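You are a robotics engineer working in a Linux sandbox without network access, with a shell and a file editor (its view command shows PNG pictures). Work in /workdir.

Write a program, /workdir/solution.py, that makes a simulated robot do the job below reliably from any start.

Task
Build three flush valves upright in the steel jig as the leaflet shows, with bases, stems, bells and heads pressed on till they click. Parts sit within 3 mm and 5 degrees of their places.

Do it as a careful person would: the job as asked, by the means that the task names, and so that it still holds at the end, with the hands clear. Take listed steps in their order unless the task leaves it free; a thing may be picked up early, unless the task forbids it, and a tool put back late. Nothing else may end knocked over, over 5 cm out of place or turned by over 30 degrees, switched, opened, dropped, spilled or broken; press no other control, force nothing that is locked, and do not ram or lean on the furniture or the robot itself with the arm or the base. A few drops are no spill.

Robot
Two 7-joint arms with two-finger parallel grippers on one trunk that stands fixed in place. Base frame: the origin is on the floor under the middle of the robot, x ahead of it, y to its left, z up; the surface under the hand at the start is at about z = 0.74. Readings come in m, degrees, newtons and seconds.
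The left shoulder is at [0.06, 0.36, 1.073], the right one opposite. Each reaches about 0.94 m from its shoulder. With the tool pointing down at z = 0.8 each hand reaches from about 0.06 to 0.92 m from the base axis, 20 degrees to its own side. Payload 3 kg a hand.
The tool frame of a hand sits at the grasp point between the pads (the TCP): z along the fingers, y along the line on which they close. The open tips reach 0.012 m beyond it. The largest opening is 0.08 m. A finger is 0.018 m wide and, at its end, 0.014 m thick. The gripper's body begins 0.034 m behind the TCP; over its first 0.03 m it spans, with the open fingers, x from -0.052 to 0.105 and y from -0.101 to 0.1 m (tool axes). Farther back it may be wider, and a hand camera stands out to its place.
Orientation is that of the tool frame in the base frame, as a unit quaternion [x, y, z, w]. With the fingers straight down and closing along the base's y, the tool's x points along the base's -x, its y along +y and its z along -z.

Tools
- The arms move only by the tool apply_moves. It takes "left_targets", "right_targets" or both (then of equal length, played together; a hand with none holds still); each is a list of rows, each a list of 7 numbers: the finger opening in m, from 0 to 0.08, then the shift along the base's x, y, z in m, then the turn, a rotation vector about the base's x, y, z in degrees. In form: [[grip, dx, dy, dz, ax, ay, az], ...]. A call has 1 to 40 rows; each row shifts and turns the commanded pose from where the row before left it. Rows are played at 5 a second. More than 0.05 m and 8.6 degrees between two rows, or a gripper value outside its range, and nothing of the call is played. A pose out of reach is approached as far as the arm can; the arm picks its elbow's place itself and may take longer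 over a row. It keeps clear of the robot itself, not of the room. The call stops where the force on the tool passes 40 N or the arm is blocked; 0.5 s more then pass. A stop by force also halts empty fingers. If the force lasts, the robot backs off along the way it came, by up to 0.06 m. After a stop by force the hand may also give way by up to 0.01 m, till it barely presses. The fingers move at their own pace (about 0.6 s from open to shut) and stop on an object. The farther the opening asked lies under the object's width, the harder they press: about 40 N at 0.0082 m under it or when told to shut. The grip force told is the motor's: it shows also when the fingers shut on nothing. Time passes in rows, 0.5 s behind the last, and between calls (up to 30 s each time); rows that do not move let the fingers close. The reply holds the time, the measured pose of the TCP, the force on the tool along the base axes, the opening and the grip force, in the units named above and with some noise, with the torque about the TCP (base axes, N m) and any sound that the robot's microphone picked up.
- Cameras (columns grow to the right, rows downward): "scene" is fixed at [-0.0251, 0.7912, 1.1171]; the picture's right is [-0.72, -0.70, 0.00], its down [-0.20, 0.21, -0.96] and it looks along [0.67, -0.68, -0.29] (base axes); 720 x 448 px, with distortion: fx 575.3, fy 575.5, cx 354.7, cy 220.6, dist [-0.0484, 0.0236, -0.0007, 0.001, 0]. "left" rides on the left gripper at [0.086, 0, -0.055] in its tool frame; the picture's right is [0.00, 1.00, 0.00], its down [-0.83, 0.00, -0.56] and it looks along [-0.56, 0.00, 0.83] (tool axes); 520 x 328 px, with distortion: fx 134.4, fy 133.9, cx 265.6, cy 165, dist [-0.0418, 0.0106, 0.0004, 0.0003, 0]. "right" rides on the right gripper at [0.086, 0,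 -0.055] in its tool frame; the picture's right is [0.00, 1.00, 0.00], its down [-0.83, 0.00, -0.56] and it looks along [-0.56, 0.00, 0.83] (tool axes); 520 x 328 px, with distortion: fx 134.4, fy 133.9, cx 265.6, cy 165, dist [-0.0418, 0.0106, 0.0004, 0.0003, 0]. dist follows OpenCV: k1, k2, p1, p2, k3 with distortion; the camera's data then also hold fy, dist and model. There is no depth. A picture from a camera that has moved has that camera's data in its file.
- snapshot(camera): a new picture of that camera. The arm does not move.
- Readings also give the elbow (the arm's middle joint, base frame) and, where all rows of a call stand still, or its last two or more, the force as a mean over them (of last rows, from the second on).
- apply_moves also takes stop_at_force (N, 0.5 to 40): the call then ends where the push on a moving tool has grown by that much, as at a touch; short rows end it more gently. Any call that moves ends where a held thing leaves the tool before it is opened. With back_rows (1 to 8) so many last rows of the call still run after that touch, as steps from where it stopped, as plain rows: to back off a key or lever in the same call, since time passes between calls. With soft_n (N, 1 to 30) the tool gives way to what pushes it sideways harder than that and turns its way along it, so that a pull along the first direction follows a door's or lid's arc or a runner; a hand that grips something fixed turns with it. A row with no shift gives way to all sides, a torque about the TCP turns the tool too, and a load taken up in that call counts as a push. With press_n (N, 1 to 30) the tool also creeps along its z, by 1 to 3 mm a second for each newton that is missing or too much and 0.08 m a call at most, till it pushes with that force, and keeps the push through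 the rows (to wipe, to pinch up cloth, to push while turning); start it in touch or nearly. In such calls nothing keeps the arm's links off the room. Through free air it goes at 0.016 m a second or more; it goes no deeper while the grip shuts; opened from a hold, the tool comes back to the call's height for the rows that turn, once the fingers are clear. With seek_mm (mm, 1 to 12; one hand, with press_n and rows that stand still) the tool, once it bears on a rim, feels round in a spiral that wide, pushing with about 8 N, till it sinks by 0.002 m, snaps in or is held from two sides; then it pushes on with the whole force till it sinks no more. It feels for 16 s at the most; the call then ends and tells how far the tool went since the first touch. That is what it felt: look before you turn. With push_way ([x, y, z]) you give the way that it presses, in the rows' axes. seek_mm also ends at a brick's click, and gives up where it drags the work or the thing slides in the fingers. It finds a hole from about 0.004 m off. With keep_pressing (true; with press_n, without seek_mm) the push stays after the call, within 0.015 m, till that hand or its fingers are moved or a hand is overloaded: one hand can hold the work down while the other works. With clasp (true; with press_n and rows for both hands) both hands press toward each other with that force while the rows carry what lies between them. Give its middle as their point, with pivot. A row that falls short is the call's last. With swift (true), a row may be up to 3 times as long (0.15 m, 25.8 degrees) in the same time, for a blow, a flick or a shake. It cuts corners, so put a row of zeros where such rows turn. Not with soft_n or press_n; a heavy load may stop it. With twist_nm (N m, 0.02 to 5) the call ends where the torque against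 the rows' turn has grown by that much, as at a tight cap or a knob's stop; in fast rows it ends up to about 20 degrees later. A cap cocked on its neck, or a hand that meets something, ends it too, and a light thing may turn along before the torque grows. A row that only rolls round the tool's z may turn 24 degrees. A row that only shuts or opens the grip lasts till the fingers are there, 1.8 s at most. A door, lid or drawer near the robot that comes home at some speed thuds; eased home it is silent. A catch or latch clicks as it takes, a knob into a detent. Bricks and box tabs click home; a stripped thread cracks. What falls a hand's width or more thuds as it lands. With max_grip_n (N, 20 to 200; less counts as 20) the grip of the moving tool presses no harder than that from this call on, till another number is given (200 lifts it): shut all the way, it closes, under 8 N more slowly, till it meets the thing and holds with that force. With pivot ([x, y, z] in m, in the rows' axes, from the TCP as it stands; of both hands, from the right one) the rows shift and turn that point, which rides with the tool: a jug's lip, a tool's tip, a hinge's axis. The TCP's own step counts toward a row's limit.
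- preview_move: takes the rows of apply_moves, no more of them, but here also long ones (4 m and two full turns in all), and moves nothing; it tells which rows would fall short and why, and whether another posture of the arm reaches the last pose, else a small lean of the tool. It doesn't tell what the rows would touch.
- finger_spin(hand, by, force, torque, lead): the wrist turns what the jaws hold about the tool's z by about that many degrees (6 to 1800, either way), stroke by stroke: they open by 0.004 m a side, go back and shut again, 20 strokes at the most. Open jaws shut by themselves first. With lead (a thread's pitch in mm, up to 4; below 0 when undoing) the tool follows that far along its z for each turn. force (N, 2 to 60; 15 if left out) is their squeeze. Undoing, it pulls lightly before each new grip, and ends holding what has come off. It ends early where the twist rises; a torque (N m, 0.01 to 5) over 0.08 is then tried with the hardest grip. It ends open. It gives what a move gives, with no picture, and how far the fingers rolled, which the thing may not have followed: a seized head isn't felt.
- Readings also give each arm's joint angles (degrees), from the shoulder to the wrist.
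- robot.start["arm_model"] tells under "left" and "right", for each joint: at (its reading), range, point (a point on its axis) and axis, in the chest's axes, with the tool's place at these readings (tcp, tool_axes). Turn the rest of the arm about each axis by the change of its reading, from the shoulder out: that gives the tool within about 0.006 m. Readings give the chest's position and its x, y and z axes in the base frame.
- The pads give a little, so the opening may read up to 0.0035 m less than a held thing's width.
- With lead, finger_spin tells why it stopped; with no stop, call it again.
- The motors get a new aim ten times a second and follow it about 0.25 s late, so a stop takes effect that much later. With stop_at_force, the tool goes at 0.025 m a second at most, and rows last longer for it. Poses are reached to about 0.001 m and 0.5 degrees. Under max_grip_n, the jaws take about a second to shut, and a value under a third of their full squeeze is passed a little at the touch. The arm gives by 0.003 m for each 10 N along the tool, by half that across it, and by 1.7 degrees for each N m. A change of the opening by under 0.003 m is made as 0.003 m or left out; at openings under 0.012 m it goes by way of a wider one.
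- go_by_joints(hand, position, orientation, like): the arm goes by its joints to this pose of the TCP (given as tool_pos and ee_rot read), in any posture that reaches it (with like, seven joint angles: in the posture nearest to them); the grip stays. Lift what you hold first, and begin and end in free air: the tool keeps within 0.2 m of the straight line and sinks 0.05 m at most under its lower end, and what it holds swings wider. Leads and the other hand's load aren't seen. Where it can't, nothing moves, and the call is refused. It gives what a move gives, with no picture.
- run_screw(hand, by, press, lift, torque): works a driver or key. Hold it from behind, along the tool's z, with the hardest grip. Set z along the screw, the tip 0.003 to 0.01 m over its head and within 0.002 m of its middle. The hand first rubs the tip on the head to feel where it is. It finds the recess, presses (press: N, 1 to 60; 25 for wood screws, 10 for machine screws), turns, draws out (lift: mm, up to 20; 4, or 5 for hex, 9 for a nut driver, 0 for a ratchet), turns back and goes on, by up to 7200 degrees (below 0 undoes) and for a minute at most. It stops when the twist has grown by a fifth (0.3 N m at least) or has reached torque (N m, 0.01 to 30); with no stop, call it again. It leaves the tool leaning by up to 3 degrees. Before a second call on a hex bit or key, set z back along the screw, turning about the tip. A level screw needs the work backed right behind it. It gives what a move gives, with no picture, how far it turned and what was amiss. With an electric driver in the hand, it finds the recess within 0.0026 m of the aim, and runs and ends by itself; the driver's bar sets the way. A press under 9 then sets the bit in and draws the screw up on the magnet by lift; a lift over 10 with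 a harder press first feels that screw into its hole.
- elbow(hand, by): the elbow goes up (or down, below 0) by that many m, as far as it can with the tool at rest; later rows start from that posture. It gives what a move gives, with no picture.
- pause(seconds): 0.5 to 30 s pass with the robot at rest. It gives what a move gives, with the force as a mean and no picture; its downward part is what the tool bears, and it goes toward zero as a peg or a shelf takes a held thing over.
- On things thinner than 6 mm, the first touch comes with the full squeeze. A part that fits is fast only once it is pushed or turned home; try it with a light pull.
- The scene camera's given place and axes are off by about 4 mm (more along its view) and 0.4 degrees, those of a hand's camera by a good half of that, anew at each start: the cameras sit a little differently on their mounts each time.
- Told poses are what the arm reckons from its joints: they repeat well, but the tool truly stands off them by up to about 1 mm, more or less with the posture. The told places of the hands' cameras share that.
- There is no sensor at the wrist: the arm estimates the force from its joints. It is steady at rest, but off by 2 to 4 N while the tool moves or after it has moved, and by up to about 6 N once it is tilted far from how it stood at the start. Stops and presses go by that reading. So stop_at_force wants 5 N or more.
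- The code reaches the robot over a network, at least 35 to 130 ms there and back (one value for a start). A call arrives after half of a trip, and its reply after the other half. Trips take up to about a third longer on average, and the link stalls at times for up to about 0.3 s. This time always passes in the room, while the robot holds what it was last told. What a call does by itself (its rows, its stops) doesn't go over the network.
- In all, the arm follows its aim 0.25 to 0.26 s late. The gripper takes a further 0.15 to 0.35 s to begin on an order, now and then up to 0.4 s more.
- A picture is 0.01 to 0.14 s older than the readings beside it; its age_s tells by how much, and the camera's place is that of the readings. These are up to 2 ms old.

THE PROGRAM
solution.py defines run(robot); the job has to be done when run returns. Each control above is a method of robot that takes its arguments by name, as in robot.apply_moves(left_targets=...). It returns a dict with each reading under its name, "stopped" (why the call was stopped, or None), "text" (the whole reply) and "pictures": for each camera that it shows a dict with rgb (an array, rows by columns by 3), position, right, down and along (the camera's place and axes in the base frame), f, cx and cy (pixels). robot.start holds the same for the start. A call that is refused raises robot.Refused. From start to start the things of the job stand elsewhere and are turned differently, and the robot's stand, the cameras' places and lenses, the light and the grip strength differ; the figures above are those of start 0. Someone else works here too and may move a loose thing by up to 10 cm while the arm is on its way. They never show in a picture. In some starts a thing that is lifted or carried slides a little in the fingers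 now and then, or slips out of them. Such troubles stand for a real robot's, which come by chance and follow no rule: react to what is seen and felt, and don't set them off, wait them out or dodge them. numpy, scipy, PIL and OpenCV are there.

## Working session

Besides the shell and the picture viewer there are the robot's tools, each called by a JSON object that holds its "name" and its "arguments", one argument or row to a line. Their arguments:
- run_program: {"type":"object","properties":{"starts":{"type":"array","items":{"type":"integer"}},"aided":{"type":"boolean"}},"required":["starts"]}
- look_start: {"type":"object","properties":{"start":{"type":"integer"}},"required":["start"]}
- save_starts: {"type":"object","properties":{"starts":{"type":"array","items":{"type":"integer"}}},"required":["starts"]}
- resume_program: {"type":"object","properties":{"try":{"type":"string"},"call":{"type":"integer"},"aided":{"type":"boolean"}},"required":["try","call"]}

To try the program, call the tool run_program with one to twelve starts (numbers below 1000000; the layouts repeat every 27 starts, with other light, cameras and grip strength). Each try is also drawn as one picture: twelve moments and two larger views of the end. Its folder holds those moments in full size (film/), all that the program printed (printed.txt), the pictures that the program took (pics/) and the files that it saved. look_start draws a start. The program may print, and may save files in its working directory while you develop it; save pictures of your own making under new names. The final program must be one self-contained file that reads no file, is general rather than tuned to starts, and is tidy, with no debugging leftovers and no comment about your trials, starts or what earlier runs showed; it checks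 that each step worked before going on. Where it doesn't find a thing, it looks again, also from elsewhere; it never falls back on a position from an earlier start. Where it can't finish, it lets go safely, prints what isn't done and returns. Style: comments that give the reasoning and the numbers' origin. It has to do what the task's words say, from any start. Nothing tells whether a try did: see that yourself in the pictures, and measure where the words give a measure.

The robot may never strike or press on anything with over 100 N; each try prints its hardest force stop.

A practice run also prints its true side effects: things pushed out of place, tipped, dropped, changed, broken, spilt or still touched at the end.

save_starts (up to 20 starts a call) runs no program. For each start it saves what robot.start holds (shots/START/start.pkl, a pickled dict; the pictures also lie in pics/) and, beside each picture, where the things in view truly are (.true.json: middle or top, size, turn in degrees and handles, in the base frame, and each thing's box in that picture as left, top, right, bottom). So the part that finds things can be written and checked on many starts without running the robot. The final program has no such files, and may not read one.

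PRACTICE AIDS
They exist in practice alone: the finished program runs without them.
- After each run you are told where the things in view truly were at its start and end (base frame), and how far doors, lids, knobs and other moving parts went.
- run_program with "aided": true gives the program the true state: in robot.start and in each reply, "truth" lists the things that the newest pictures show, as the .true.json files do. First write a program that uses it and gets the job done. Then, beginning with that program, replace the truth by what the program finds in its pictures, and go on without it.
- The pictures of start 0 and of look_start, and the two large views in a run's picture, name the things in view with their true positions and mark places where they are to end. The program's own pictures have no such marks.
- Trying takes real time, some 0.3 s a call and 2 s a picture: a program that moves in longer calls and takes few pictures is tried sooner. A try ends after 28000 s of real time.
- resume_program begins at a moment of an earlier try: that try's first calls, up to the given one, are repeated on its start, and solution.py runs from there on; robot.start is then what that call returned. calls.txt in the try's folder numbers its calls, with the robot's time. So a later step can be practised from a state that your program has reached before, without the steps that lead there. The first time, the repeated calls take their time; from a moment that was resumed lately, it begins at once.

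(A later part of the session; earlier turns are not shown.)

```bash
cd /workdir && cat src/k_chain.py src/l_plan.py
```

```text
# ---------------------------------------------------------------- kinematics

class Chain:
    """Kinematics of one arm, for many postures at once."""

    def __init__(self, model, chest):
        self.zero = np.radians(model["at"])
        self.low, self.high = np.radians(model["range"]).T
        self.low[3] = np.radians(27)                # here the arm is stretched; the elbow must not pass over
        self.points = np.array(model["point"]) + chest
        self.axes = unit(np.array(model["axis"]))
        self.tool = pose(np.array(model["tcp"]) + chest, Rotation.from_matrix(np.array(model["tool_axes"]).T).as_matrix())
        self.skew = np.cross(np.eye(3), self.axes[:, None])

        # A stock of ordinary postures over the bench, to start solutions from.
        q = np.random.default_rng(0).uniform(*np.radians([[-100, -70, -100, 32, -145, -15, 0], [100, 85, 100, 160, 145, 160, 0]]), (150000, 7))
        T, points, _ = self.forward(q)
        keep = (pos(T)[:, 0] > 0.2) & (np.abs(pos(T)[:, 2] - 1) < 0.32) & (axis(T)[:, 2] < 0.3) & (points[:, 3:5, 2].min(1) > 0.84)
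        self.stock, self.stock_poses, self.index = q[keep], T[keep], cKDTree(self.features(T[keep]))

    @staticmethod
    def features(T):
        return np.hstack([pos(T) - 0.2 * axis(T), 0.2 * axis(T)])

    def forward(self, q):
        """Tool poses, and a point and the axis of each joint."""
        R, t = np.tile(np.eye(3), (len(q), 1, 1)), np.zeros((len(q), 3))
        points, axes = [], []
        for p, a, K, d in zip(self.points, self.axes, self.skew, (q - self.zero).T):
            points.append(R @ p + t)
            axes.append(R @ a)
            R = R @ (np.eye(3) + np.sin(d)[:, None, None] * K + (1 - np.cos(d))[:, None, None] * (K @ K))
            t = points[-1] - R @ p
        return pose(t, R) @ self.tool, np.stack(points, 1), np.stack(axes, 1)

    def links(self, q):
        """Balls along the forearm and the wrist."""
        T, points, axes = self.forward(q)
        elbow, wrist, side = points[:, 3], points[:, 4], 0.07 * axes[:, 5]
        centres = [elbow + f * (wrist - elbow) for f in (0, 0.25, 0.5, 0.75, 1)] + [wrist + side, wrist - side, pos(T) - 0.22 * axis(T)]
        radii = np.broadcast_to([[0.09], [0.075], [0.075], [0.08], [0.07], [0.06], [0.06], [0.06]], (len(q), 8, 1))
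        return np.concatenate([np.stack(centres, 1), radii], 2)

    def strain(self, q):
        """Cost of postures: joints near their limits, and a twisted arm."""
        margins = np.degrees(np.minimum(q - self.low, self.high - q))
        return 3 * np.exp(-margins / [12, 12, 12, 7, 12, 12, 12]).sum(-1) + 0.12 * np.abs(q[..., [0, 2, 4]]).sum(-1)

    def solve(self, T, q, rounds=5, centre=0.0):
        """Damped least squares from the postures q. `centre` spends the spare joint on keeping off the limits."""
        q, room = np.array(q), np.radians([9, 9, 9, 4, 9, 9, 9])
        for i in range(rounds + 1):
            now, points, axes = self.forward(q)
            error = np.hstack([pos(T) - pos(now), 0.3 * rotvec(rot(T) @ np.swapaxes(rot(now), 1, 2))])
            if i == rounds:
                return q, norm(error) < 0.001
            J = np.concatenate([np.cross(axes, pos(now)[:, None] - points), 0.3 * axes], 2)
            free = np.where((q <= self.low + room) | (q >= self.high - room), 0.1, 1.0)
            pull = centre * (i < rounds - 4) * (np.exp(3 * (self.low - q)) - np.exp(3 * (q - self.high)))
            A = np.swapaxes(J, 1, 2) @ (J * free[..., None]) + 1e-4 * np.eye(6)
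            miss = error - np.einsum("nji,nj->ni", J, pull)
            step = free * np.einsum("nji,ni->nj", J, np.linalg.solve(A, miss[..., None])[..., 0]) + pull
            step *= np.minimum(1, 0.5 / np.maximum(np.abs(step).max(1), 1e-9))[:, None]
            q = np.clip(q + step, self.low + room, self.high - room)

    def postures(self, T, tries=4):
        """A few postures for each pose, and which of them reach it."""
        k = self.index.query(self.features(T), tries)[1].ravel()
        T, q, near = np.repeat(T, tries, 0), self.stock[k], self.stock_poses[k]
        roll = np.arctan2(dot(axis(T, 0), axis(near, 1)), dot(axis(T, 0), axis(near, 0))) * np.sign(self.axes[6] @ axis(self.tool))
        middle = (self.low[6] + self.high[6]) / 2
        q[:, 6] = (roll - middle + np.pi) % (2 * np.pi) + middle - np.pi
        q, reached = self.solve(T, q, 10, 0.3)
        return q.reshape(-1, tries, 7), reached.reshape(-1, tries)

    def follow(self, paths, q):
        """The postures that rows along the paths (n, steps) lead to, and how far along each the arm gets."""
        track, reached = [], []
        for T in np.swapaxes(paths, 0, 1):
            q, ok = self.solve(T, q, 3)
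            track.append(q)
            reached.append(ok)
        return np.stack(track, 1), np.logical_and.accumulate(np.stack(reached, 1), 1)
# ---------------------------------------------------------------- planning

FREE_AIR = 0.025                                # clearance for the fast moves by joints
SPINS = turn(Z, np.arange(0, 360, 10))
ELBOW_ROOM = Shape("elbow room", [Turned([0, 0, 170, 0, 170, 200, 0, 200])], 50)


def tightness(clearance):
    return 2 * np.clip(1 - clearance / 0.014, 0, 1) ** 2


def best_postures(arm, world, T, tries=4):
    """The easiest collision-free posture for each pose, and its cost; infinite where there is none."""
    q, reached = arm.postures(T, tries)
    cost = np.full(reached.shape, np.inf)
    free = world.clearance(arm.links(q[reached]), arm)
    cost[reached] = np.where(free > 0.008, arm.strain(q[reached]) + tightness(free / 2), np.inf)
    return q[np.arange(len(T)), cost.argmin(1)], cost.min(1)


def holds(arm, world, kind, place, table=None, like=None):
    """All ways for the open hand to stand around a part at a place, the cheapest first. `world` is without the part.

    With `like`, only the grasps that these other holds use are tried."""
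    table = table or GRASPS[kind]
    spins = pose(np.zeros(3), SPINS if kind.round else SPINS[:1])
    number = np.arange(len(table.pose)) if like is None else np.unique([hold.number for hold in like])
    number, T = np.repeat(number, len(spins)), (place @ spins @ table.pose[number, None]).reshape(-1, 4, 4)
    keep = (axis(T)[:, 2] < 0.1) & (norm(pos(T) - 0.21 * axis(T) - arm.points[0]) < 0.81) & (moved(T, PALM[-12:])[..., 2].min(1) > TABLE + 0.015)
    if not keep.any():
        return []
    number, T = number[keep], T[keep]
    hand = moved(T, hand_balls(table.opening)[number])
    palm, fingers = world.clearance(hand[:, :len(PALM)], arm), world.clearance(hand[:, len(PALM):], arm)
    keep = (palm > 0) & (fingers > 0.2 * MM)
    if not keep.any():
        return []
    number, T = number[keep], T[keep]
    q, cost = best_postures(arm, world, T)
    cost += (tightness(palm) + (1.2 if kind in (STEM, BELL) else 0.5) * tightness(2 * fingers))[keep] + table.cost[number] / 2
    for bad in world.shunned:
        cost += 2 * ((norm(pos(T) - pos(bad)) < 0.02) & (np.sum(rot(T) * rot(bad), (1, 2)) > 2.8))         # within 25 degrees
    return [Hold(arm, world, Thing(kind, place), table, number[i], T[i], q[i], cost[i]) for i in np.argsort(cost) if cost[i] < np.inf]


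class Hold:
    """The hand around a part, with its ways from there into free air."""

    def __init__(self, arm, world, part, table, number, T, q, cost):
        self.arm, self.world, self.part, self.number, self.pose, self.q, self.cost = arm, world, part, number, T, q, cost
        self.width, self.opening, self.grip = table.width[number], table.opening[number], inv(T) @ part.pose

    def empty(self):
        """The open hand comes and goes above the part's top, so that it clears the part even if that has been moved."""
        top = min(TABLE + 0.15, (moved(self.part.pose, self.part.shape.skin) @ [0, 0, 1, 1]).max() + 0.03)
        return way_out(self.arm, self.world.including(self.part), self.pose, self.q, self.opening, empty_leads(self.pose), over=top)

    def lifting(self):
        return way_out(self.arm, self.world, self.pose, self.q, self.width, loaded_leads(self.pose, self.part.pose), self.load)

    def lowering(self):
        return way_out(self.arm, self.world, self.pose, self.q, self.width, [[0.02 * Z]], self.load, snug=True)

    @property
    def load(self):
        return moved(self.grip, self.part.shape.skin)

    @property
    def to_take(self):
        """The cost with the ways in and out; infinite where one is barred."""
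        return self.cost + self.empty.cost + self.lifting.cost if self.empty and self.lifting else np.inf

    @property
    def to_put(self):
        return self.cost + self.empty.cost + self.lowering.cost if self.empty and self.lowering else np.inf


def way_out(arm, world, T, q, gap, leads, load=None, snug=False, over=TABLE):
    """The cheapest way from a tool pose into free air: along one of the leads, then straight up, if possible to `over`.

    `load` are the balls of a held part, which may not get deeper into anything than it starts, unless it is `snug` in a seat."""
    best, lowest = None, (moved(T, hand_balls(gap)) @ [0, 0, 1, -1]).min()
    for rank, lead in enumerate(leads):
        corners = np.cumsum([np.zeros(3), *lead, 0.3 * Z], 0)
        shifts = np.vstack([np.zeros(3)] + [np.linspace(a, b, int(norm(b - a) / 0.013) + 2)[1:] for a, b in zip(corners, corners[1:])])
        path = shifted(T, shifts)
        hand = world.clearance(moved(path, hand_balls(gap)), arm)
        part = hand if load is None else world.clearance(moved(path, load), arm)
        sound = (hand > min(hand[0], MM) - 0.7 * MM) & (snug | (part > min(part[0], 0) - 2.5 * MM))
        past_lead = np.arange(len(path)) >= np.argmin(norm(shifts - corners[-2]))
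        free = np.where(np.logical_and.accumulate(sound) & past_lead, np.minimum(hand, part), -1)
        low = 0.02 * np.maximum(over - lowest - shifts[:, 2], 0)
        count = 1 + np.argmax(np.minimum(free, FREE_AIR + 3 * MM) - low)
        if free[count - 1] < 0.012:
            continue
        track, reached = (a[0] for a in arm.follow(path[None, :count], q[None]))
        links = world.clearance(arm.links(track), arm)
        free = np.where(reached & np.logical_and.accumulate(links > 0.005), np.minimum(free[:count], links), -1)
        end = np.argmax(np.minimum(free, FREE_AIR) - low[:count])
        if free[end] < 0.012:
            continue
        cost = 0.4 * rank + 0.5 * tightness(hand[min(3, end):end + 1].min()) + tightness(free[end] / 2) + arm.strain(track[:end + 1]).max() - arm.strain(q)
        if best is None or cost < best.cost:
            turning = [shifted(T, c) for c in corners[1:-1] if norm(c - shifts[end]) > 1e-6]
            best = SimpleNamespace(poses=turning + [path[end]], q=track[end], cost=cost)
        if best.cost < 0.4 * (rank + 1):
            break
    return best


def empty_leads(T):
    """Open fingers slide off a part along their own length, or slanting upward."""
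    slant = unit(Z - dot(Z, axis(T, 1)) * axis(T, 1))
    return [[-0.06 * axis(T)], [0.06 * unit(slant - axis(T))], [0.06 * slant], [-0.11 * axis(T)]]


def loaded_leads(T, place):
    """A part is lifted straight up; one that lies under or against something is first drawn out."""
    level = unit(axis(place) * [1, 1, 0])
    if norm(axis(place)[:2]) < 0.15:
        return [[0.02 * Z]]
    across = np.cross(Z, level)
    return [[0.02 * Z], [0.05 * unit(Z - axis(T))]] + [[0.008 * Z, length * way] for length in (0.06, 0.13) for way in (-level, level, across, -across)]


def route(arm, world, start, goal, load):
    """Postures from start to goal with free joint moves between them, staying low; None if there are none."""
    def free(q):
        return np.minimum(world.clearance(moved(arm.forward(q)[0], load), arm), world.clearance(arm.links(q), arm))

    def sound(q):
        """Near an end that is itself tight, less room has to do."""
        return free(q) >= np.minimum(FREE_AIR, (tight + 0.03 * np.abs(q[:, None] - stops[:2]).max(2)).min(1))

    @functools.cache
    def passable(i, k):
        line = np.linspace(stops[i], stops[k], int(np.abs(stops[i] - stops[k]).max() / 0.03) + 2)
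        return sound(line[::4]).all() and sound(line).all()

    stops = np.array([start, goal])
    tight = free(stops) - 3 * MM
    if passable(0, 1):
        return [goal]

    # Stops on the way are sought straight above both ends and the middle, and scattered about these.
    seeds, rng = np.array([start, goal, (start + goal) / 2, arm.home]), np.random.default_rng(0)
    track, reached = arm.follow(shifted(arm.forward(seeds)[0][:, None], np.outer(np.arange(14) * 0.025, Z)), seeds)
    raised = np.vstack([seeds[2:], track[:, 1::2][reached[:, 1::2]]])
    more = np.vstack([raised, rng.choice(raised, 70) + rng.normal(0, 0.25, (70, 7))])
    more = more[((more > arm.low + 0.15) & (more < arm.high - 0.15)).all(1)]
    stops = np.vstack([stops, more[sound(more)]])
    height = pos(arm.forward(stops)[0])[:, 2] - TABLE
    costs = cdist(stops, stops) + 3 * (height + height[:, None]) + 0.3
    for _ in range(300):
        before, legs = dijkstra(costs, indices=1, return_predecessors=True)[1], [(0, 0)]
        if before[0] < 0:
            break
        while legs[-1][1] != 1:
            legs.append((legs[-1][1], before[legs[-1][1]]))
        barred = next((leg for leg in legs[1:] if not passable(*leg)), None)
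        if barred is None:
            return [stops[k] for _, k in legs[1:]]
        costs[barred] = costs[barred[::-1]] = np.inf
    return None


def plan_move(picks, places, limit=np.inf):
    """The best pair of holds that takes a part from one place to another with a single grasp, or None."""
    def by_grasp(side):
        groups = {}
        for hold in side:
            groups.setdefault(hold.number, []).append(hold)
        return groups

    places = by_grasp(places)
    options = [(pick.cost + place.cost, 0.15 * np.abs(pick.q - place.q).max(), pick, place)
               for number, group in by_grasp(picks).items() for pick in group[:4] for place in places.get(number, [])[:4]]
    best, tried = None, set()
    for least, swing, pick, place in sorted(options, key=lambda option: sum(option[:2])):
        if least + swing > limit - 0.3 or len(tried) > 80:
            break
        tried |= {pick, place} if pick.to_take < np.inf else {pick}
        if pick.to_take < limit and (cost := pick.to_take + place.to_put + swing) < limit:
            if route(pick.arm, pick.world, pick.lifting.q, place.lowering.q, np.vstack([hand_balls(pick.width), pick.load])):
                best, limit = SimpleNamespace(pick=pick, place=place, cost=cost), cost
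    return best


def free_places(kind, world, spots, arm):
    """Ways to put a part down on the bare bench at these spots, the roomiest and handiest first."""
    turns = turn(Z, np.arange(0, 360, 15))
    poses = (pose(spots[:, None, None], turns[:, None]) @ np.array(kind.lays)).reshape(-1, 4, 4)
    things = world.without()
    things.floor = -np.inf
    body = moved(poses, kind.core)
    inside = np.minimum(body[..., :2] - spots[:, :2].min(0), spots[:, :2].max(0) - body[..., :2]).min((1, 2))
    keep = (things.clearance(body) > 0.015) & (inside > -0.01)
    poses, body = poses[keep], body[keep]
    elbow_room = things.clearance(body * [1, 1, 0, 0] + [0, 0, TABLE + 0.1, 0.06])
    handy = np.abs(norm((body[..., :3].mean(1) - arm.points[0])[:, :2]) - 0.53)
    rolling = (1 - axis(poses)[:, 2]) * (0.05 + 3 * np.maximum(0.04 - inside[keep], 0))     # best not near the bench's edge
    order = np.argsort(handy - 4 * elbow_room + rolling)
    return distinct(kind, poses[order], 150, 0.02 + 0.3 * kind.radius)


class Planner:
    """Chooses the next move among the things of a world. The idle arm is taken to be parked."""

    def __init__(self, world, loose, spots):
        self.arms, self.world, self.loose, self.spots = world.arms, world.without(), loose, spots
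        self.world.arms = []

    def place_held(self, arm, goals):
        """A hold at the first of the goals that the arm can reach with the part as it now sits in the fingers."""
        table = SimpleNamespace(pose=inv(arm.held.pose)[None], width=[arm.gap], cost=np.zeros(1), opening=np.array([arm.held.opening]))
        for goal in goals:
            for hold in sorted(holds(arm, self.world, arm.held.shape, goal, table)[:8], key=lambda hold: hold.to_put):
                if hold.to_put < np.inf and route(arm, self.world, arm.q, hold.lowering.q, arm.load()):
                    return hold
        return None

    def direct(self, parts, goal, world=None):
        """The best move of one of these parts straight to the goal."""
        world, best = world or self.world, None
        for arm in self.arms:
            places = holds(arm, world.without(*parts), parts[0].shape, goal) if parts else []
            for part in parts if places else ():
                move = plan_move(holds(arm, world.without(part), part.shape, part.pose), places, best.cost if best else np.inf)
                if move:
                    best, best.part = move, part
        return best

    @staticmethod
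    def picks(arm, world, part):
        """Some holds by which the part can be lifted."""
        found = holds(arm, world.without(part), part.shape, part.pose)
        return list(itertools.islice((hold for hold in found[:80] if hold.to_take < np.inf), 25))

    def aside(self, part, goal=None, avoid=()):
        """A move of the part to a free place on the bench: one from which it can go to the goal, if that is given."""
        around, moves = self.world.without(part), []
        for arm in self.arms:
            picks, count = self.picks(arm, self.world, part), len(moves)
            for place in free_places(part.shape, self.world.including(*avoid), self.spots, arm) if picks else ():
                move = plan_move(picks, holds(arm, around, part.shape, place, like=picks))
                onward = move and (goal is None or self.direct([Thing(part.shape, place)], goal, around))
                if onward:
                    move.part, move.cost = part, move.cost + (0 if goal is None else onward.cost) + 0.2 * (len(moves) - count)
                    moves.append(move)
                    if len(moves) == count + 4:
                        break
        return min(moves, key=lambda move: move.cost, default=None)

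    def unblock(self, part):
        """A move that takes a neighbour out of the way of the hand that is to pick up the part."""
        def free(gone):
            return any(self.picks(arm, self.world.without(*gone), part) for arm in self.arms)

        gone = sorted((other for other in self.loose if other is not part and norm(other.middle - part.middle) < 0.3),
                      key=lambda other: -norm(other.middle - part.middle))
        if not free(gone):
            return None
        for other in list(gone):
            if free(rest := [thing for thing in gone if thing is not other]):
                gone = rest
        around_part = Thing(ELBOW_ROOM, pose(part.middle * [1, 1, 0] + TABLE * Z))
        return next(filter(None, (self.aside(other, avoid=[around_part]) for other in gone[::-1])), None)

    def towards(self, parts, goal):
        """The next move that gets one of the parts nearer to the goal, and whether it arrives."""
        if move := self.direct(parts, goal):
            return move, True
        steps = itertools.chain((self.aside(part, goal) for part in parts), map(self.unblock, parts), map(self.aside, parts))
        return next(filter(None, steps), None), False
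```

```bash
cd /workdir && cat src/m_arm.py src/n_scene.py
```

```text
# ---------------------------------------------------------------- moving an arm

class Trouble(Exception):
    """A step went wrong; the hand is to be freed and the place looked at again."""


class Hindrance(Trouble):
    """A step can't go as planned, but nothing was touched."""


class Arm(Chain):
    """One arm: its readings, its camera and its moves."""

    def __init__(self, robot, side):
        super().__init__(robot.start["arm_model"][side], np.array(robot.start["chest position"]))
        self.robot, self.side, self.sign = robot, side, 1 if side == "left" else -1
        self.mount = Mount(1.5, 0.2)
        self.grip, self.held = OPEN, None       # the opening asked for; the held part's shape and pose in the tool's frame
        self.clicks = 0
        self.read(robot.start)
        self.first_view = View(robot.start["pictures"][side], self.mount, self.gap)
        self.pads = carry(inv(self.first_view.told) @ self.pose, PADS)
        self.park = pose([0.3, 0.62 * self.sign, 1.16], DOWN)
        q, reached = self.postures(self.park[None], 12)
        self.home = min(q[reached], key=self.strain)

    def read(self, reply):
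        def reading(name):
            return np.array(reply[f"{self.side}_{name}"])
        self.pose = pose(reading("tool_pos"), Rotation.from_quat(reading("ee_rot")).as_matrix())
        self.q, self.force = np.radians(reading("joint angles")), reading("wrist_force")
        self.gap, self.squeeze = float(reading("finger_gap")), float(reading("finger_force"))
        self.body = np.vstack([self.links(self.q[None])[0], moved(self.pose, self.load())])
        return reply

    @property
    def parked(self):
        return norm(pos(self.pose) - pos(self.park)) < 0.02

    @property
    def part(self):
        """The held part, where it is now."""
        return Thing(self.held.shape, self.pose @ self.held.pose)

    @property
    def hand(self):
        return Thing(hand_shape(self.gap), self.pose)

    def bounds(self):
        middle = self.body[:, :3].mean(0)
        return middle, (norm(self.body[:, :3] - middle) + self.body[:, 3]).max()

    def distance(self, points, reach):
        return (cdist(points, self.body[:, :3]) - self.body[:, 3]).min(1)

    def load(self):
        """Balls of the hand and of what it holds, in the tool's frame."""
        hand = hand_balls(self.gap)
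        return np.vstack([hand, moved(self.held.pose, self.held.shape.skin)]) if self.held else hand

    def call(self, control, may_stop=False, **arguments):
        """Use a control, and check by its reply that the move went through and the part is still held."""
        try:
            reply = self.read(control(**arguments))
        except self.robot.Refused as refusal:
            raise Hindrance(f"a move was refused ({refusal})") from None
        self.clicks += bool(re.search(r"heard:.*(snap|click)", reply["text"]))
        stopped = reply["stopped"] or ""
        if self.held and (self.squeeze < 1.5 or self.gap < self.held.width - 0.006 or "left the tool" in stopped):
            name, self.held = self.held.shape.name, None
            raise Trouble(f"the {name} slipped out of the fingers")
        if stopped and not may_stop:
            raise Trouble(f"a move was stopped ({stopped})")
        return reply

    def rows(self, rows, **options):
        rows = [[float(self.grip), *map(float, row)] for row in rows]
        return self.call(self.robot.apply_moves, **{f"{self.side}_targets": rows}, **options)

    def line(self, T, step=0.02, **options):
        """Straight to a pose, `step` metres a row."""
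        shift, turning = pos(T) - pos(self.pose), np.degrees(rotvec(rot(T) @ rot(self.pose).T))
        count = int(np.clip(np.ceil(max(norm(shift) / step, norm(turning) / 5)), 1, 40))
        return self.rows([np.r_[shift, turning] / count] * count, **options)

    def feel(self, T, newtons=9, step=0.005):
        """Slowly to a pose. Tells whether something stopped the hand on the way."""
        return bool(self.line(T, step, stop_at_force=newtons, may_stop=True)["stopped"])

    def settle(self, T, point=np.zeros(3)):
        """Correct the last millimetre, till a point of the tool's frame is where the pose T has it."""
        for _ in range(3):
            error = carry(T, point[None])[0] - carry(self.pose, point[None])[0]
            if norm(error) < 0.4 * MM:
                break
            self.rows([np.r_[error, 0, 0, 0]])

    def fingers(self, opening):
        self.grip = float(np.clip(opening, 0, OPEN))
        self.rows(np.zeros((2, 6)))

    def hop(self, goal, T=None, splits=3):
        """One move by joints. It is halved where it would stray or sink more than the robot allows, or is refused;
        a short piece that is still refused goes by rows."""
        line = self.forward(np.linspace(self.q, goal, 21))[0]
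        p, T = pos(line), line[-1] if T is None else T
        if not splits or (norm(p - np.linspace(p[0], p[-1], 21)).max() < 0.13 and p[:, 2].min() > p[[0, -1], 2].min() - 0.03):
            with contextlib.suppress(Hindrance):
                return self.call(self.robot.go_by_joints, hand=self.side, position=pos(T).tolist(),
                                 orientation=Rotation.from_matrix(rot(T)).as_quat().tolist(), like=np.degrees(goal).tolist())
        if not splits:
            return self.line(T)
        self.hop((self.q + goal) / 2, None, splits - 1)
        return self.hop(goal, T, splits - 1)

    def travel(self, world, goal, T):
        """Through free air to the tool pose T in the posture `goal`."""
        stops = route(self, world, self.q, goal, self.load())
        if stops is None:
            raise Hindrance("there is no free way for the arm")
        for q in stops[:-1]:
            self.hop(q)
        self.hop(goal, T)
        if norm(pos(self.pose) - pos(T)) > 0.006:
            raise Hindrance("the arm fell short")

    def reach(self, world, poses):
        """Go to the first of these tool poses that lies in free air and within reach. Tells whether there was one."""
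        for T in poses[world.clearance(moved(poses, self.load()), self) > FREE_AIR][:30]:
            q, reached = self.postures(T[None], 10)
            q = q[reached][world.clearance(self.links(q[reached]), self) > FREE_AIR]
            if len(q):
                with contextlib.suppress(Hindrance):
                    self.travel(world, min(q, key=lambda q: self.strain(q) + 0.4 * np.abs(q - self.q).max()), T)
                    return True
        return False

    def look(self):
        """A picture, once the hand has come to rest."""
        self.call(self.robot.pause, seconds=0.5)
        return View(self.robot.snapshot(camera=self.side)["pictures"][self.side], self.mount, self.gap)
# ---------------------------------------------------------------- knowing the bench

# For each kind, in mm: the height of its foot above the bench when home; how far above that it is let go, since the
# fingers reach no deeper; where on the way down it first meets its seat; where its push fit begins; and the squeeze.
Seat = namedtuple("Seat", "height drop entry fit squeeze")
SEATS = {kind: Seat(*np.array(numbers) * MM) for kind, numbers in {
    WASHER: (58, 7, 7, 0, 3), BASE: (15.5, 0, 50, 5, 20), SEAL: (70, 35, 35, 0, 3),
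    STEM: (69, 0, 6, 6, 20), BELL: (91, 0, 218, 12, 20), HEAD: (279.5, 0, 29, 19, 20)}.items()}
UNDER = {SEAL: BASE, STEM: BASE, BELL: STEM, HEAD: STEM}        # what a part goes into or onto, if not the jig

# Survey poses: x and y from the jig, yaw of the hand. Differing yaws let the fit tell a camera's own error from the scene.
SURVEY = {"right": [(-0.2, -0.35, 0), (0, -0.55, 0), (0.15, -0.52, 90), (0.22, -0.33, 90), (0.22, -0.33, 170), (-0.05, -0.3, 60),
                    (0.02, -0.32, 0), (0.2, -0.42, 0), (0.15, -0.25, -60), (-0.1, -0.15, -90), (0.02, -0.1, 0)],
          "left": [(-0.08, 0.34, 0), (0.1, 0.34, 0), (0.05, 0.25, -90), (0.05, 0.2, 30), (-0.05, 0.05, 0)]}
FURNITURE = {"right": [(RIGHT_MAT, (-0.018, -0.32)), (LEAFLET, (0.165, 0)), (TRAY, (0.222, -0.66))], "left": [(LEFT_MAT, (-0.016, 0.32))]}
SEARCH = [(x, y, 0) for x in (-0.05, 0.25) for y in (0, -0.3, 0.3, -0.6, 0.6)]      # from the jig; they cover the bench


class Bench:
    """Where everything is, and the looking that keeps this true."""

    def __init__(self, robot):
        self.robot, self.world = robot, World()
        self.arms = self.world.arms = [Arm(robot, "left"), Arm(robot, "right")]
        self.jig, self.loose, self.built, self.refuted, self.lost = None, [], {}, [], set()

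    # ------------------------------------------------------------ bookkeeping

    def add(self, part):
        self.loose.append(part)
        self.world.things.append(part)

    def remove(self, part):
        self.loose.remove(part)
        self.world.things.remove(part)

    def install(self, kind, socket):
        self.built[kind, socket] = Thing(kind, self.seat(kind, socket))
        self.world.things.append(self.built[kind, socket])

    def lacking(self):
        """How many parts of each kind are unaccounted for, the large kinds first."""
        known = [thing.shape for thing in self.world.things + [arm.held for arm in self.arms if arm.held]]
        return {kind: 3 - known.count(kind) for kind in (BELL, STEM, BASE, SEAL, WASHER, HEAD) if known.count(kind) < 3}

    def seat(self, kind, socket):
        """Where a part belongs, with a head's loop pointing right along the jig."""
        return self.jig.pose @ pose([0, socket * MM, SEATS[kind].height], turn(Z, -90))

    def under(self, kind, socket):
        return self.built.get((UNDER.get(kind), socket), self.jig)

    def lying_at(self, seat):
        """The loose part that lies on this socket, as a list of one or none."""
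        return [part for part in self.loose if norm((part.middle - pos(seat))[:2]) < 0.05][:1]

    def open_sockets(self, kind):
        """The sockets that are ready for a part of this kind, those farthest from its mat first."""
        earlier = KINDS[:KINDS.index(kind)]
        order = SOCKETS if kind in (STEM, BELL, HEAD) else SOCKETS[::-1]
        return [s for s in order if (kind, s) not in self.built and all((other, s) in self.built for other in earlier)]

    def spots(self, centre, half, step=0.007, margin=0):
        """Grid points on the bench, which reaches from 0.24 m before the jig to the wall, and 0.8 m to its sides."""
        spots = grid(centre, half, step)
        x, y, _ = (spots - pos(self.jig.pose)).T
        return spots[(x > margin - 0.24) & (x < 0.46 - margin) & (np.abs(y) < 0.8 - margin)]

    def planner(self):
        return Planner(self.world, self.loose, self.spots(pos(self.jig.pose), (0.45, 0.8), 0.03, 0.055))

    # ------------------------------------------------------------ placing the cameras

    def use(self, arm):
        """Park the other arm."""
        for other in self.arms:
            if other is not arm and not other.parked:
                other.travel(self.world, other.home, other.park)

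    def looks(self, arm, places, height):
        """Pictures from above these points, each with the hand at a yaw; from higher up or nearer where that must be."""
        self.use(arm)
        for point, yaw in places:
            reach = (point - arm.points[0]) * [1, 1, 0]
            point = (arm.points[0] + reach * min(1, 0.76 / norm(reach))) * [1, 1, 0]
            if arm.reach(self.world, pose(point + np.outer(np.arange(height, 1.2, 0.03), Z), turn(Z, yaw) @ DOWN)):
                yield arm.look()

    def look_around(self, point, distance, height, count=2, yaws=(-60, 50, 0, 110, -120, 170)):
        """Pictures of a point from several sides, by the arm that is at work if it is about as near as the other."""
        arm = min(self.arms, key=lambda arm: norm(arm.points[0] - point) + 0.12 * arm.parked)
        views = list(itertools.islice(self.looks(arm, [(point - distance * turn(Z, yaw) @ X, yaw) for yaw in yaws], height), count))
        if len(views) < 2:
            raise Hindrance("the hand finds no place to look from")
        return views

    def post(self, holder, seat):
        """Send the idle arm to watch a part go to its seat. The holder's own camera lies in the plane of its pads,
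        so a slide in that plane shows best along the line on which they close."""
        arm, part = next(arm for arm in self.arms if arm is not holder), holder.part
        yaw, dip, distance, roll = np.reshape(np.meshgrid(np.arange(0, 360, 15), (10, 25, 40), (0.2, 0.25, 0.3), (-90, 90)), (4, -1))
        sights = turn(Z, yaw) @ turn(Y, 90 + dip) @ turn(Z, roll)
        eyes = pos(part.pose) + 0.03 * Z - distance[:, None] * axis(sights)
        poses = pose(eyes, sights @ turn(X, -14)) @ inv(CAMERA)             # tipped, to have the part clear of the fingers
        points = carry(part.pose, part.shape.edges[::15, 0])
        hidden = np.any([thing.hides(np.tile(points, (len(eyes), 1)), np.repeat(eyes, len(points), 0))
                         for thing in self.world.things + [holder.hand]], 0).reshape(len(eyes), -1).mean(1)
        cost = 2 * hidden - np.abs(axis(sights) @ axis(holder.pose, 1)) + 3 * distance + 0.1 * best_postures(arm, self.world, poses)[1]
        holder.body = np.vstack([holder.body - [0, 0, down, 0] for down in np.linspace(0, part.pose[2, 3] - seat[2, 3], 6)])
        arm.reach(self.world, poses[np.argsort(cost)])
        note("post", arm, holder)

    # ------------------------------------------------------------ finding

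    def find_jig(self):
        views = [arm.first_view for arm in self.arms] + [View(self.robot.start["pictures"]["scene"], Mount(3, 0.4))]
        for arm in self.arms:
            arm.line(shifted(arm.pose, (1.12 - pos(arm.pose)[2]) * Z))
        for enough, x, y in ((0.42, 0.55, -0.05), (0.38, 0.7, -0.15), (0.34, 0.7, 0.15), (0.3, 0.45, 0.1)):
            jig = find_furniture(JIG, (0.64, -0.04), 0.2, [0], views)
            if jig.support > enough:
                return jig
            views += self.look_around(np.array([x, y, TABLE]), 0.05, 1.06)
        raise Trouble("the jig is nowhere to be seen")

    def survey(self):
        """Find the jig, the furniture and all parts, and learn how the hands' cameras sit."""
        world, views = self.world, {}
        world.floor = 1.01                      # nothing is known yet: stay above the leaflet and a standing stem
        self.jig = self.find_jig()
        middle = pos(self.jig.pose)
        world.things.append(self.jig)
        world.wall = middle[0] + 0.46
        for arm in self.arms:
            views[arm] = list(self.looks(arm, [(middle + [x, y, 0], yaw) for x, y, yaw in SURVEY[arm.side]], 1.05))
            arm.mount.align(views[arm], arm.pads)
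            fit([self.jig], views[arm], (), (6, 4, 3), STANDING, [arm.mount])
            for shape, at in FURNITURE[arm.side]:
                world.things.append(find_furniture(shape, middle[:2] + at, 0.05, [-4, 0, 4], nearest(views[arm], middle + [*at, 0], 5), world.things))
            spots = self.spots(middle + [0.1, 0.35 * arm.sign, 0], 0.45)
            for kind in (BASE, SEAL, WASHER) if arm.side == "left" else (BELL, STEM, HEAD):
                for part in find_parts(kind, 3, spots, views[arm], world.things):
                    self.add(part)
        world.things.append(Thing(CLOTH, next(t.pose for t in world.things if t.shape is TRAY)))
        world.floor = TABLE
        for arm in self.arms[::-1]:
            views[arm] += self.looks(arm, [(middle + 0.02 * arm.sign * Y, yaw * arm.sign) for yaw in (-90, 10, 60)], 0.91)
        fit([self.jig] + self.loose, sum(views.values(), []), world.things, (4, 3, 2, 2),
            [STANDING] + [FREE] * len(self.loose), [arm.mount for arm in self.arms], 2)

    def perches(self, kind, socket):
        """Rough poses of a part that was let go over a socket."""
        tilts = np.array([np.eye(3)] + [turn(way, 12) for way in (X, -X, Y, -Y)])
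        spins = turn(Z, np.arange(0, 1 if kind.round else 360, 15))
        heights = np.outer(np.arange(0, SEATS[kind].drop + SEATS[kind].fit + 0.004, 0.004), Z)
        return self.seat(kind, socket) @ pose(heights[:, None, None], tilts[:, None] @ spins).reshape(-1, 4, 4)

    def inspect(self, kind, socket):
        """Look closely at a ring that was let go over its seat, and count it as in, or as loose."""
        seat, under = self.seat(kind, socket), self.under(kind, socket)
        views = self.look_around(pos(seat), -0.03, 0.88)
        for part in find_perched(kind, self.perches(kind, socket), views, self.world.things):
            seen = Thing(under.shape, under.pose)
            fit([part, seen], views, self.world.without(under).things + [part, seen], (3, 2, 2), [FREE, doubt_of((1, 1, 1), (0.1, 0.1, 0.1))])
            off = pos(part.pose) - carry(seen.pose @ inv(under.pose), pos(seat)[None])[0]
            note("inspect", part, views, off)
            # A washer that has missed its recess rides on the rim, 3 mm higher; a seal can miss only by staying on the cage.
            if part.support > 0.3 and (off[2] < 0.008 if kind is SEAL else norm(off) < 0.003 and angle(axis(part.pose), Z) < 2.5):
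                return self.install(kind, socket)
            if part.support > 0.3:
                return self.add(part)
        return None

    def follow_up(self, thing, views):
        """Find a mat or the jig anew if it has been pushed."""
        known, probe = self.world.without(thing).things, Thing(thing.shape, thing.pose)
        fit([probe], views, known, (6, 4, 3, 2), STANDING)
        if probe.seen > 200 and probe.support < 0.3:
            yaws = np.degrees(rotvec(rot(thing.pose))[2]) + np.arange(-20, 21, 5)
            probe = max(probe, find_furniture(thing.shape, pos(thing.pose), 0.11, yaws, views[::2], known), key=lambda t: t.support)
        note("furniture", thing, probe)
        if probe.seen > 200 and probe.support > 0.3 and apart(thing.shape, probe.pose, thing.pose) > 0.004:
            motion = probe.pose @ inv(thing.pose)
            for rider in [thing, *(self.built.values() if thing is self.jig else ())]:
                rider.pose = motion @ rider.pose

    def review(self, point, least=0.42):
        """Look around a point: check what should be there, and find the parts that are lacking."""
        stems_in = all((STEM, socket) in self.built for socket in SOCKETS)      # a loose one might stand in the way
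        try:
            views = self.look_around(point, 0.08, 0.98 if stems_in else 1.05, 6, (170, 100, 45, 0, -45, -100))
        except Hindrance:
            return
        for thing in [thing for thing in self.world.things if norm((thing.middle - point)[:2]) < 0.22]:
            if thing.shape in (JIG, LEFT_MAT, RIGHT_MAT):
                self.follow_up(thing, views)
            elif thing in self.loose:
                probe = Thing(thing.shape, thing.pose)
                fit([probe], views, self.world.without(thing).things, (4, 3, 2))
                note("check", thing, probe, views)
                if probe.seen > 50 and (probe.support < 0.33 or apart(thing.shape, probe.pose, thing.pose) > 0.005 or not colour_suits(probe, views)):
                    self.remove(thing)
        for kind, count in self.lacking().items():
            found = find_parts(kind, count, self.spots(point, 0.25), views, self.world.things)
            for socket in self.open_sockets(kind):
                if norm((pos(self.seat(kind, socket)) - point)[:2]) < 0.25:
                    found += find_perched(kind, self.perches(kind, socket), views, self.world.things)
            for part in sorted(found, key=lambda part: -part.support)[:count]:
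                note("found", part, views)
                doubts = sum(kind is ghost.shape and apart(kind, part.pose, ghost.pose) < 0.008 for ghost in self.refuted)
                if part.support > least + 0.05 * doubts:
                    self.add(part)

    def search(self, point):
        """Review the bench, outward from a point, till nothing is lacking; the second round is less choosy."""
        self.review(point)
        places = sorted(pos(self.jig.pose) + SEARCH, key=lambda place: norm((place - point)[:2]))
        for least, place in itertools.product((0.42, 0.33), places):
            if not self.lacking().keys() - self.lost:
                return
            self.review(place, least)
        self.lost |= self.lacking().keys()
```

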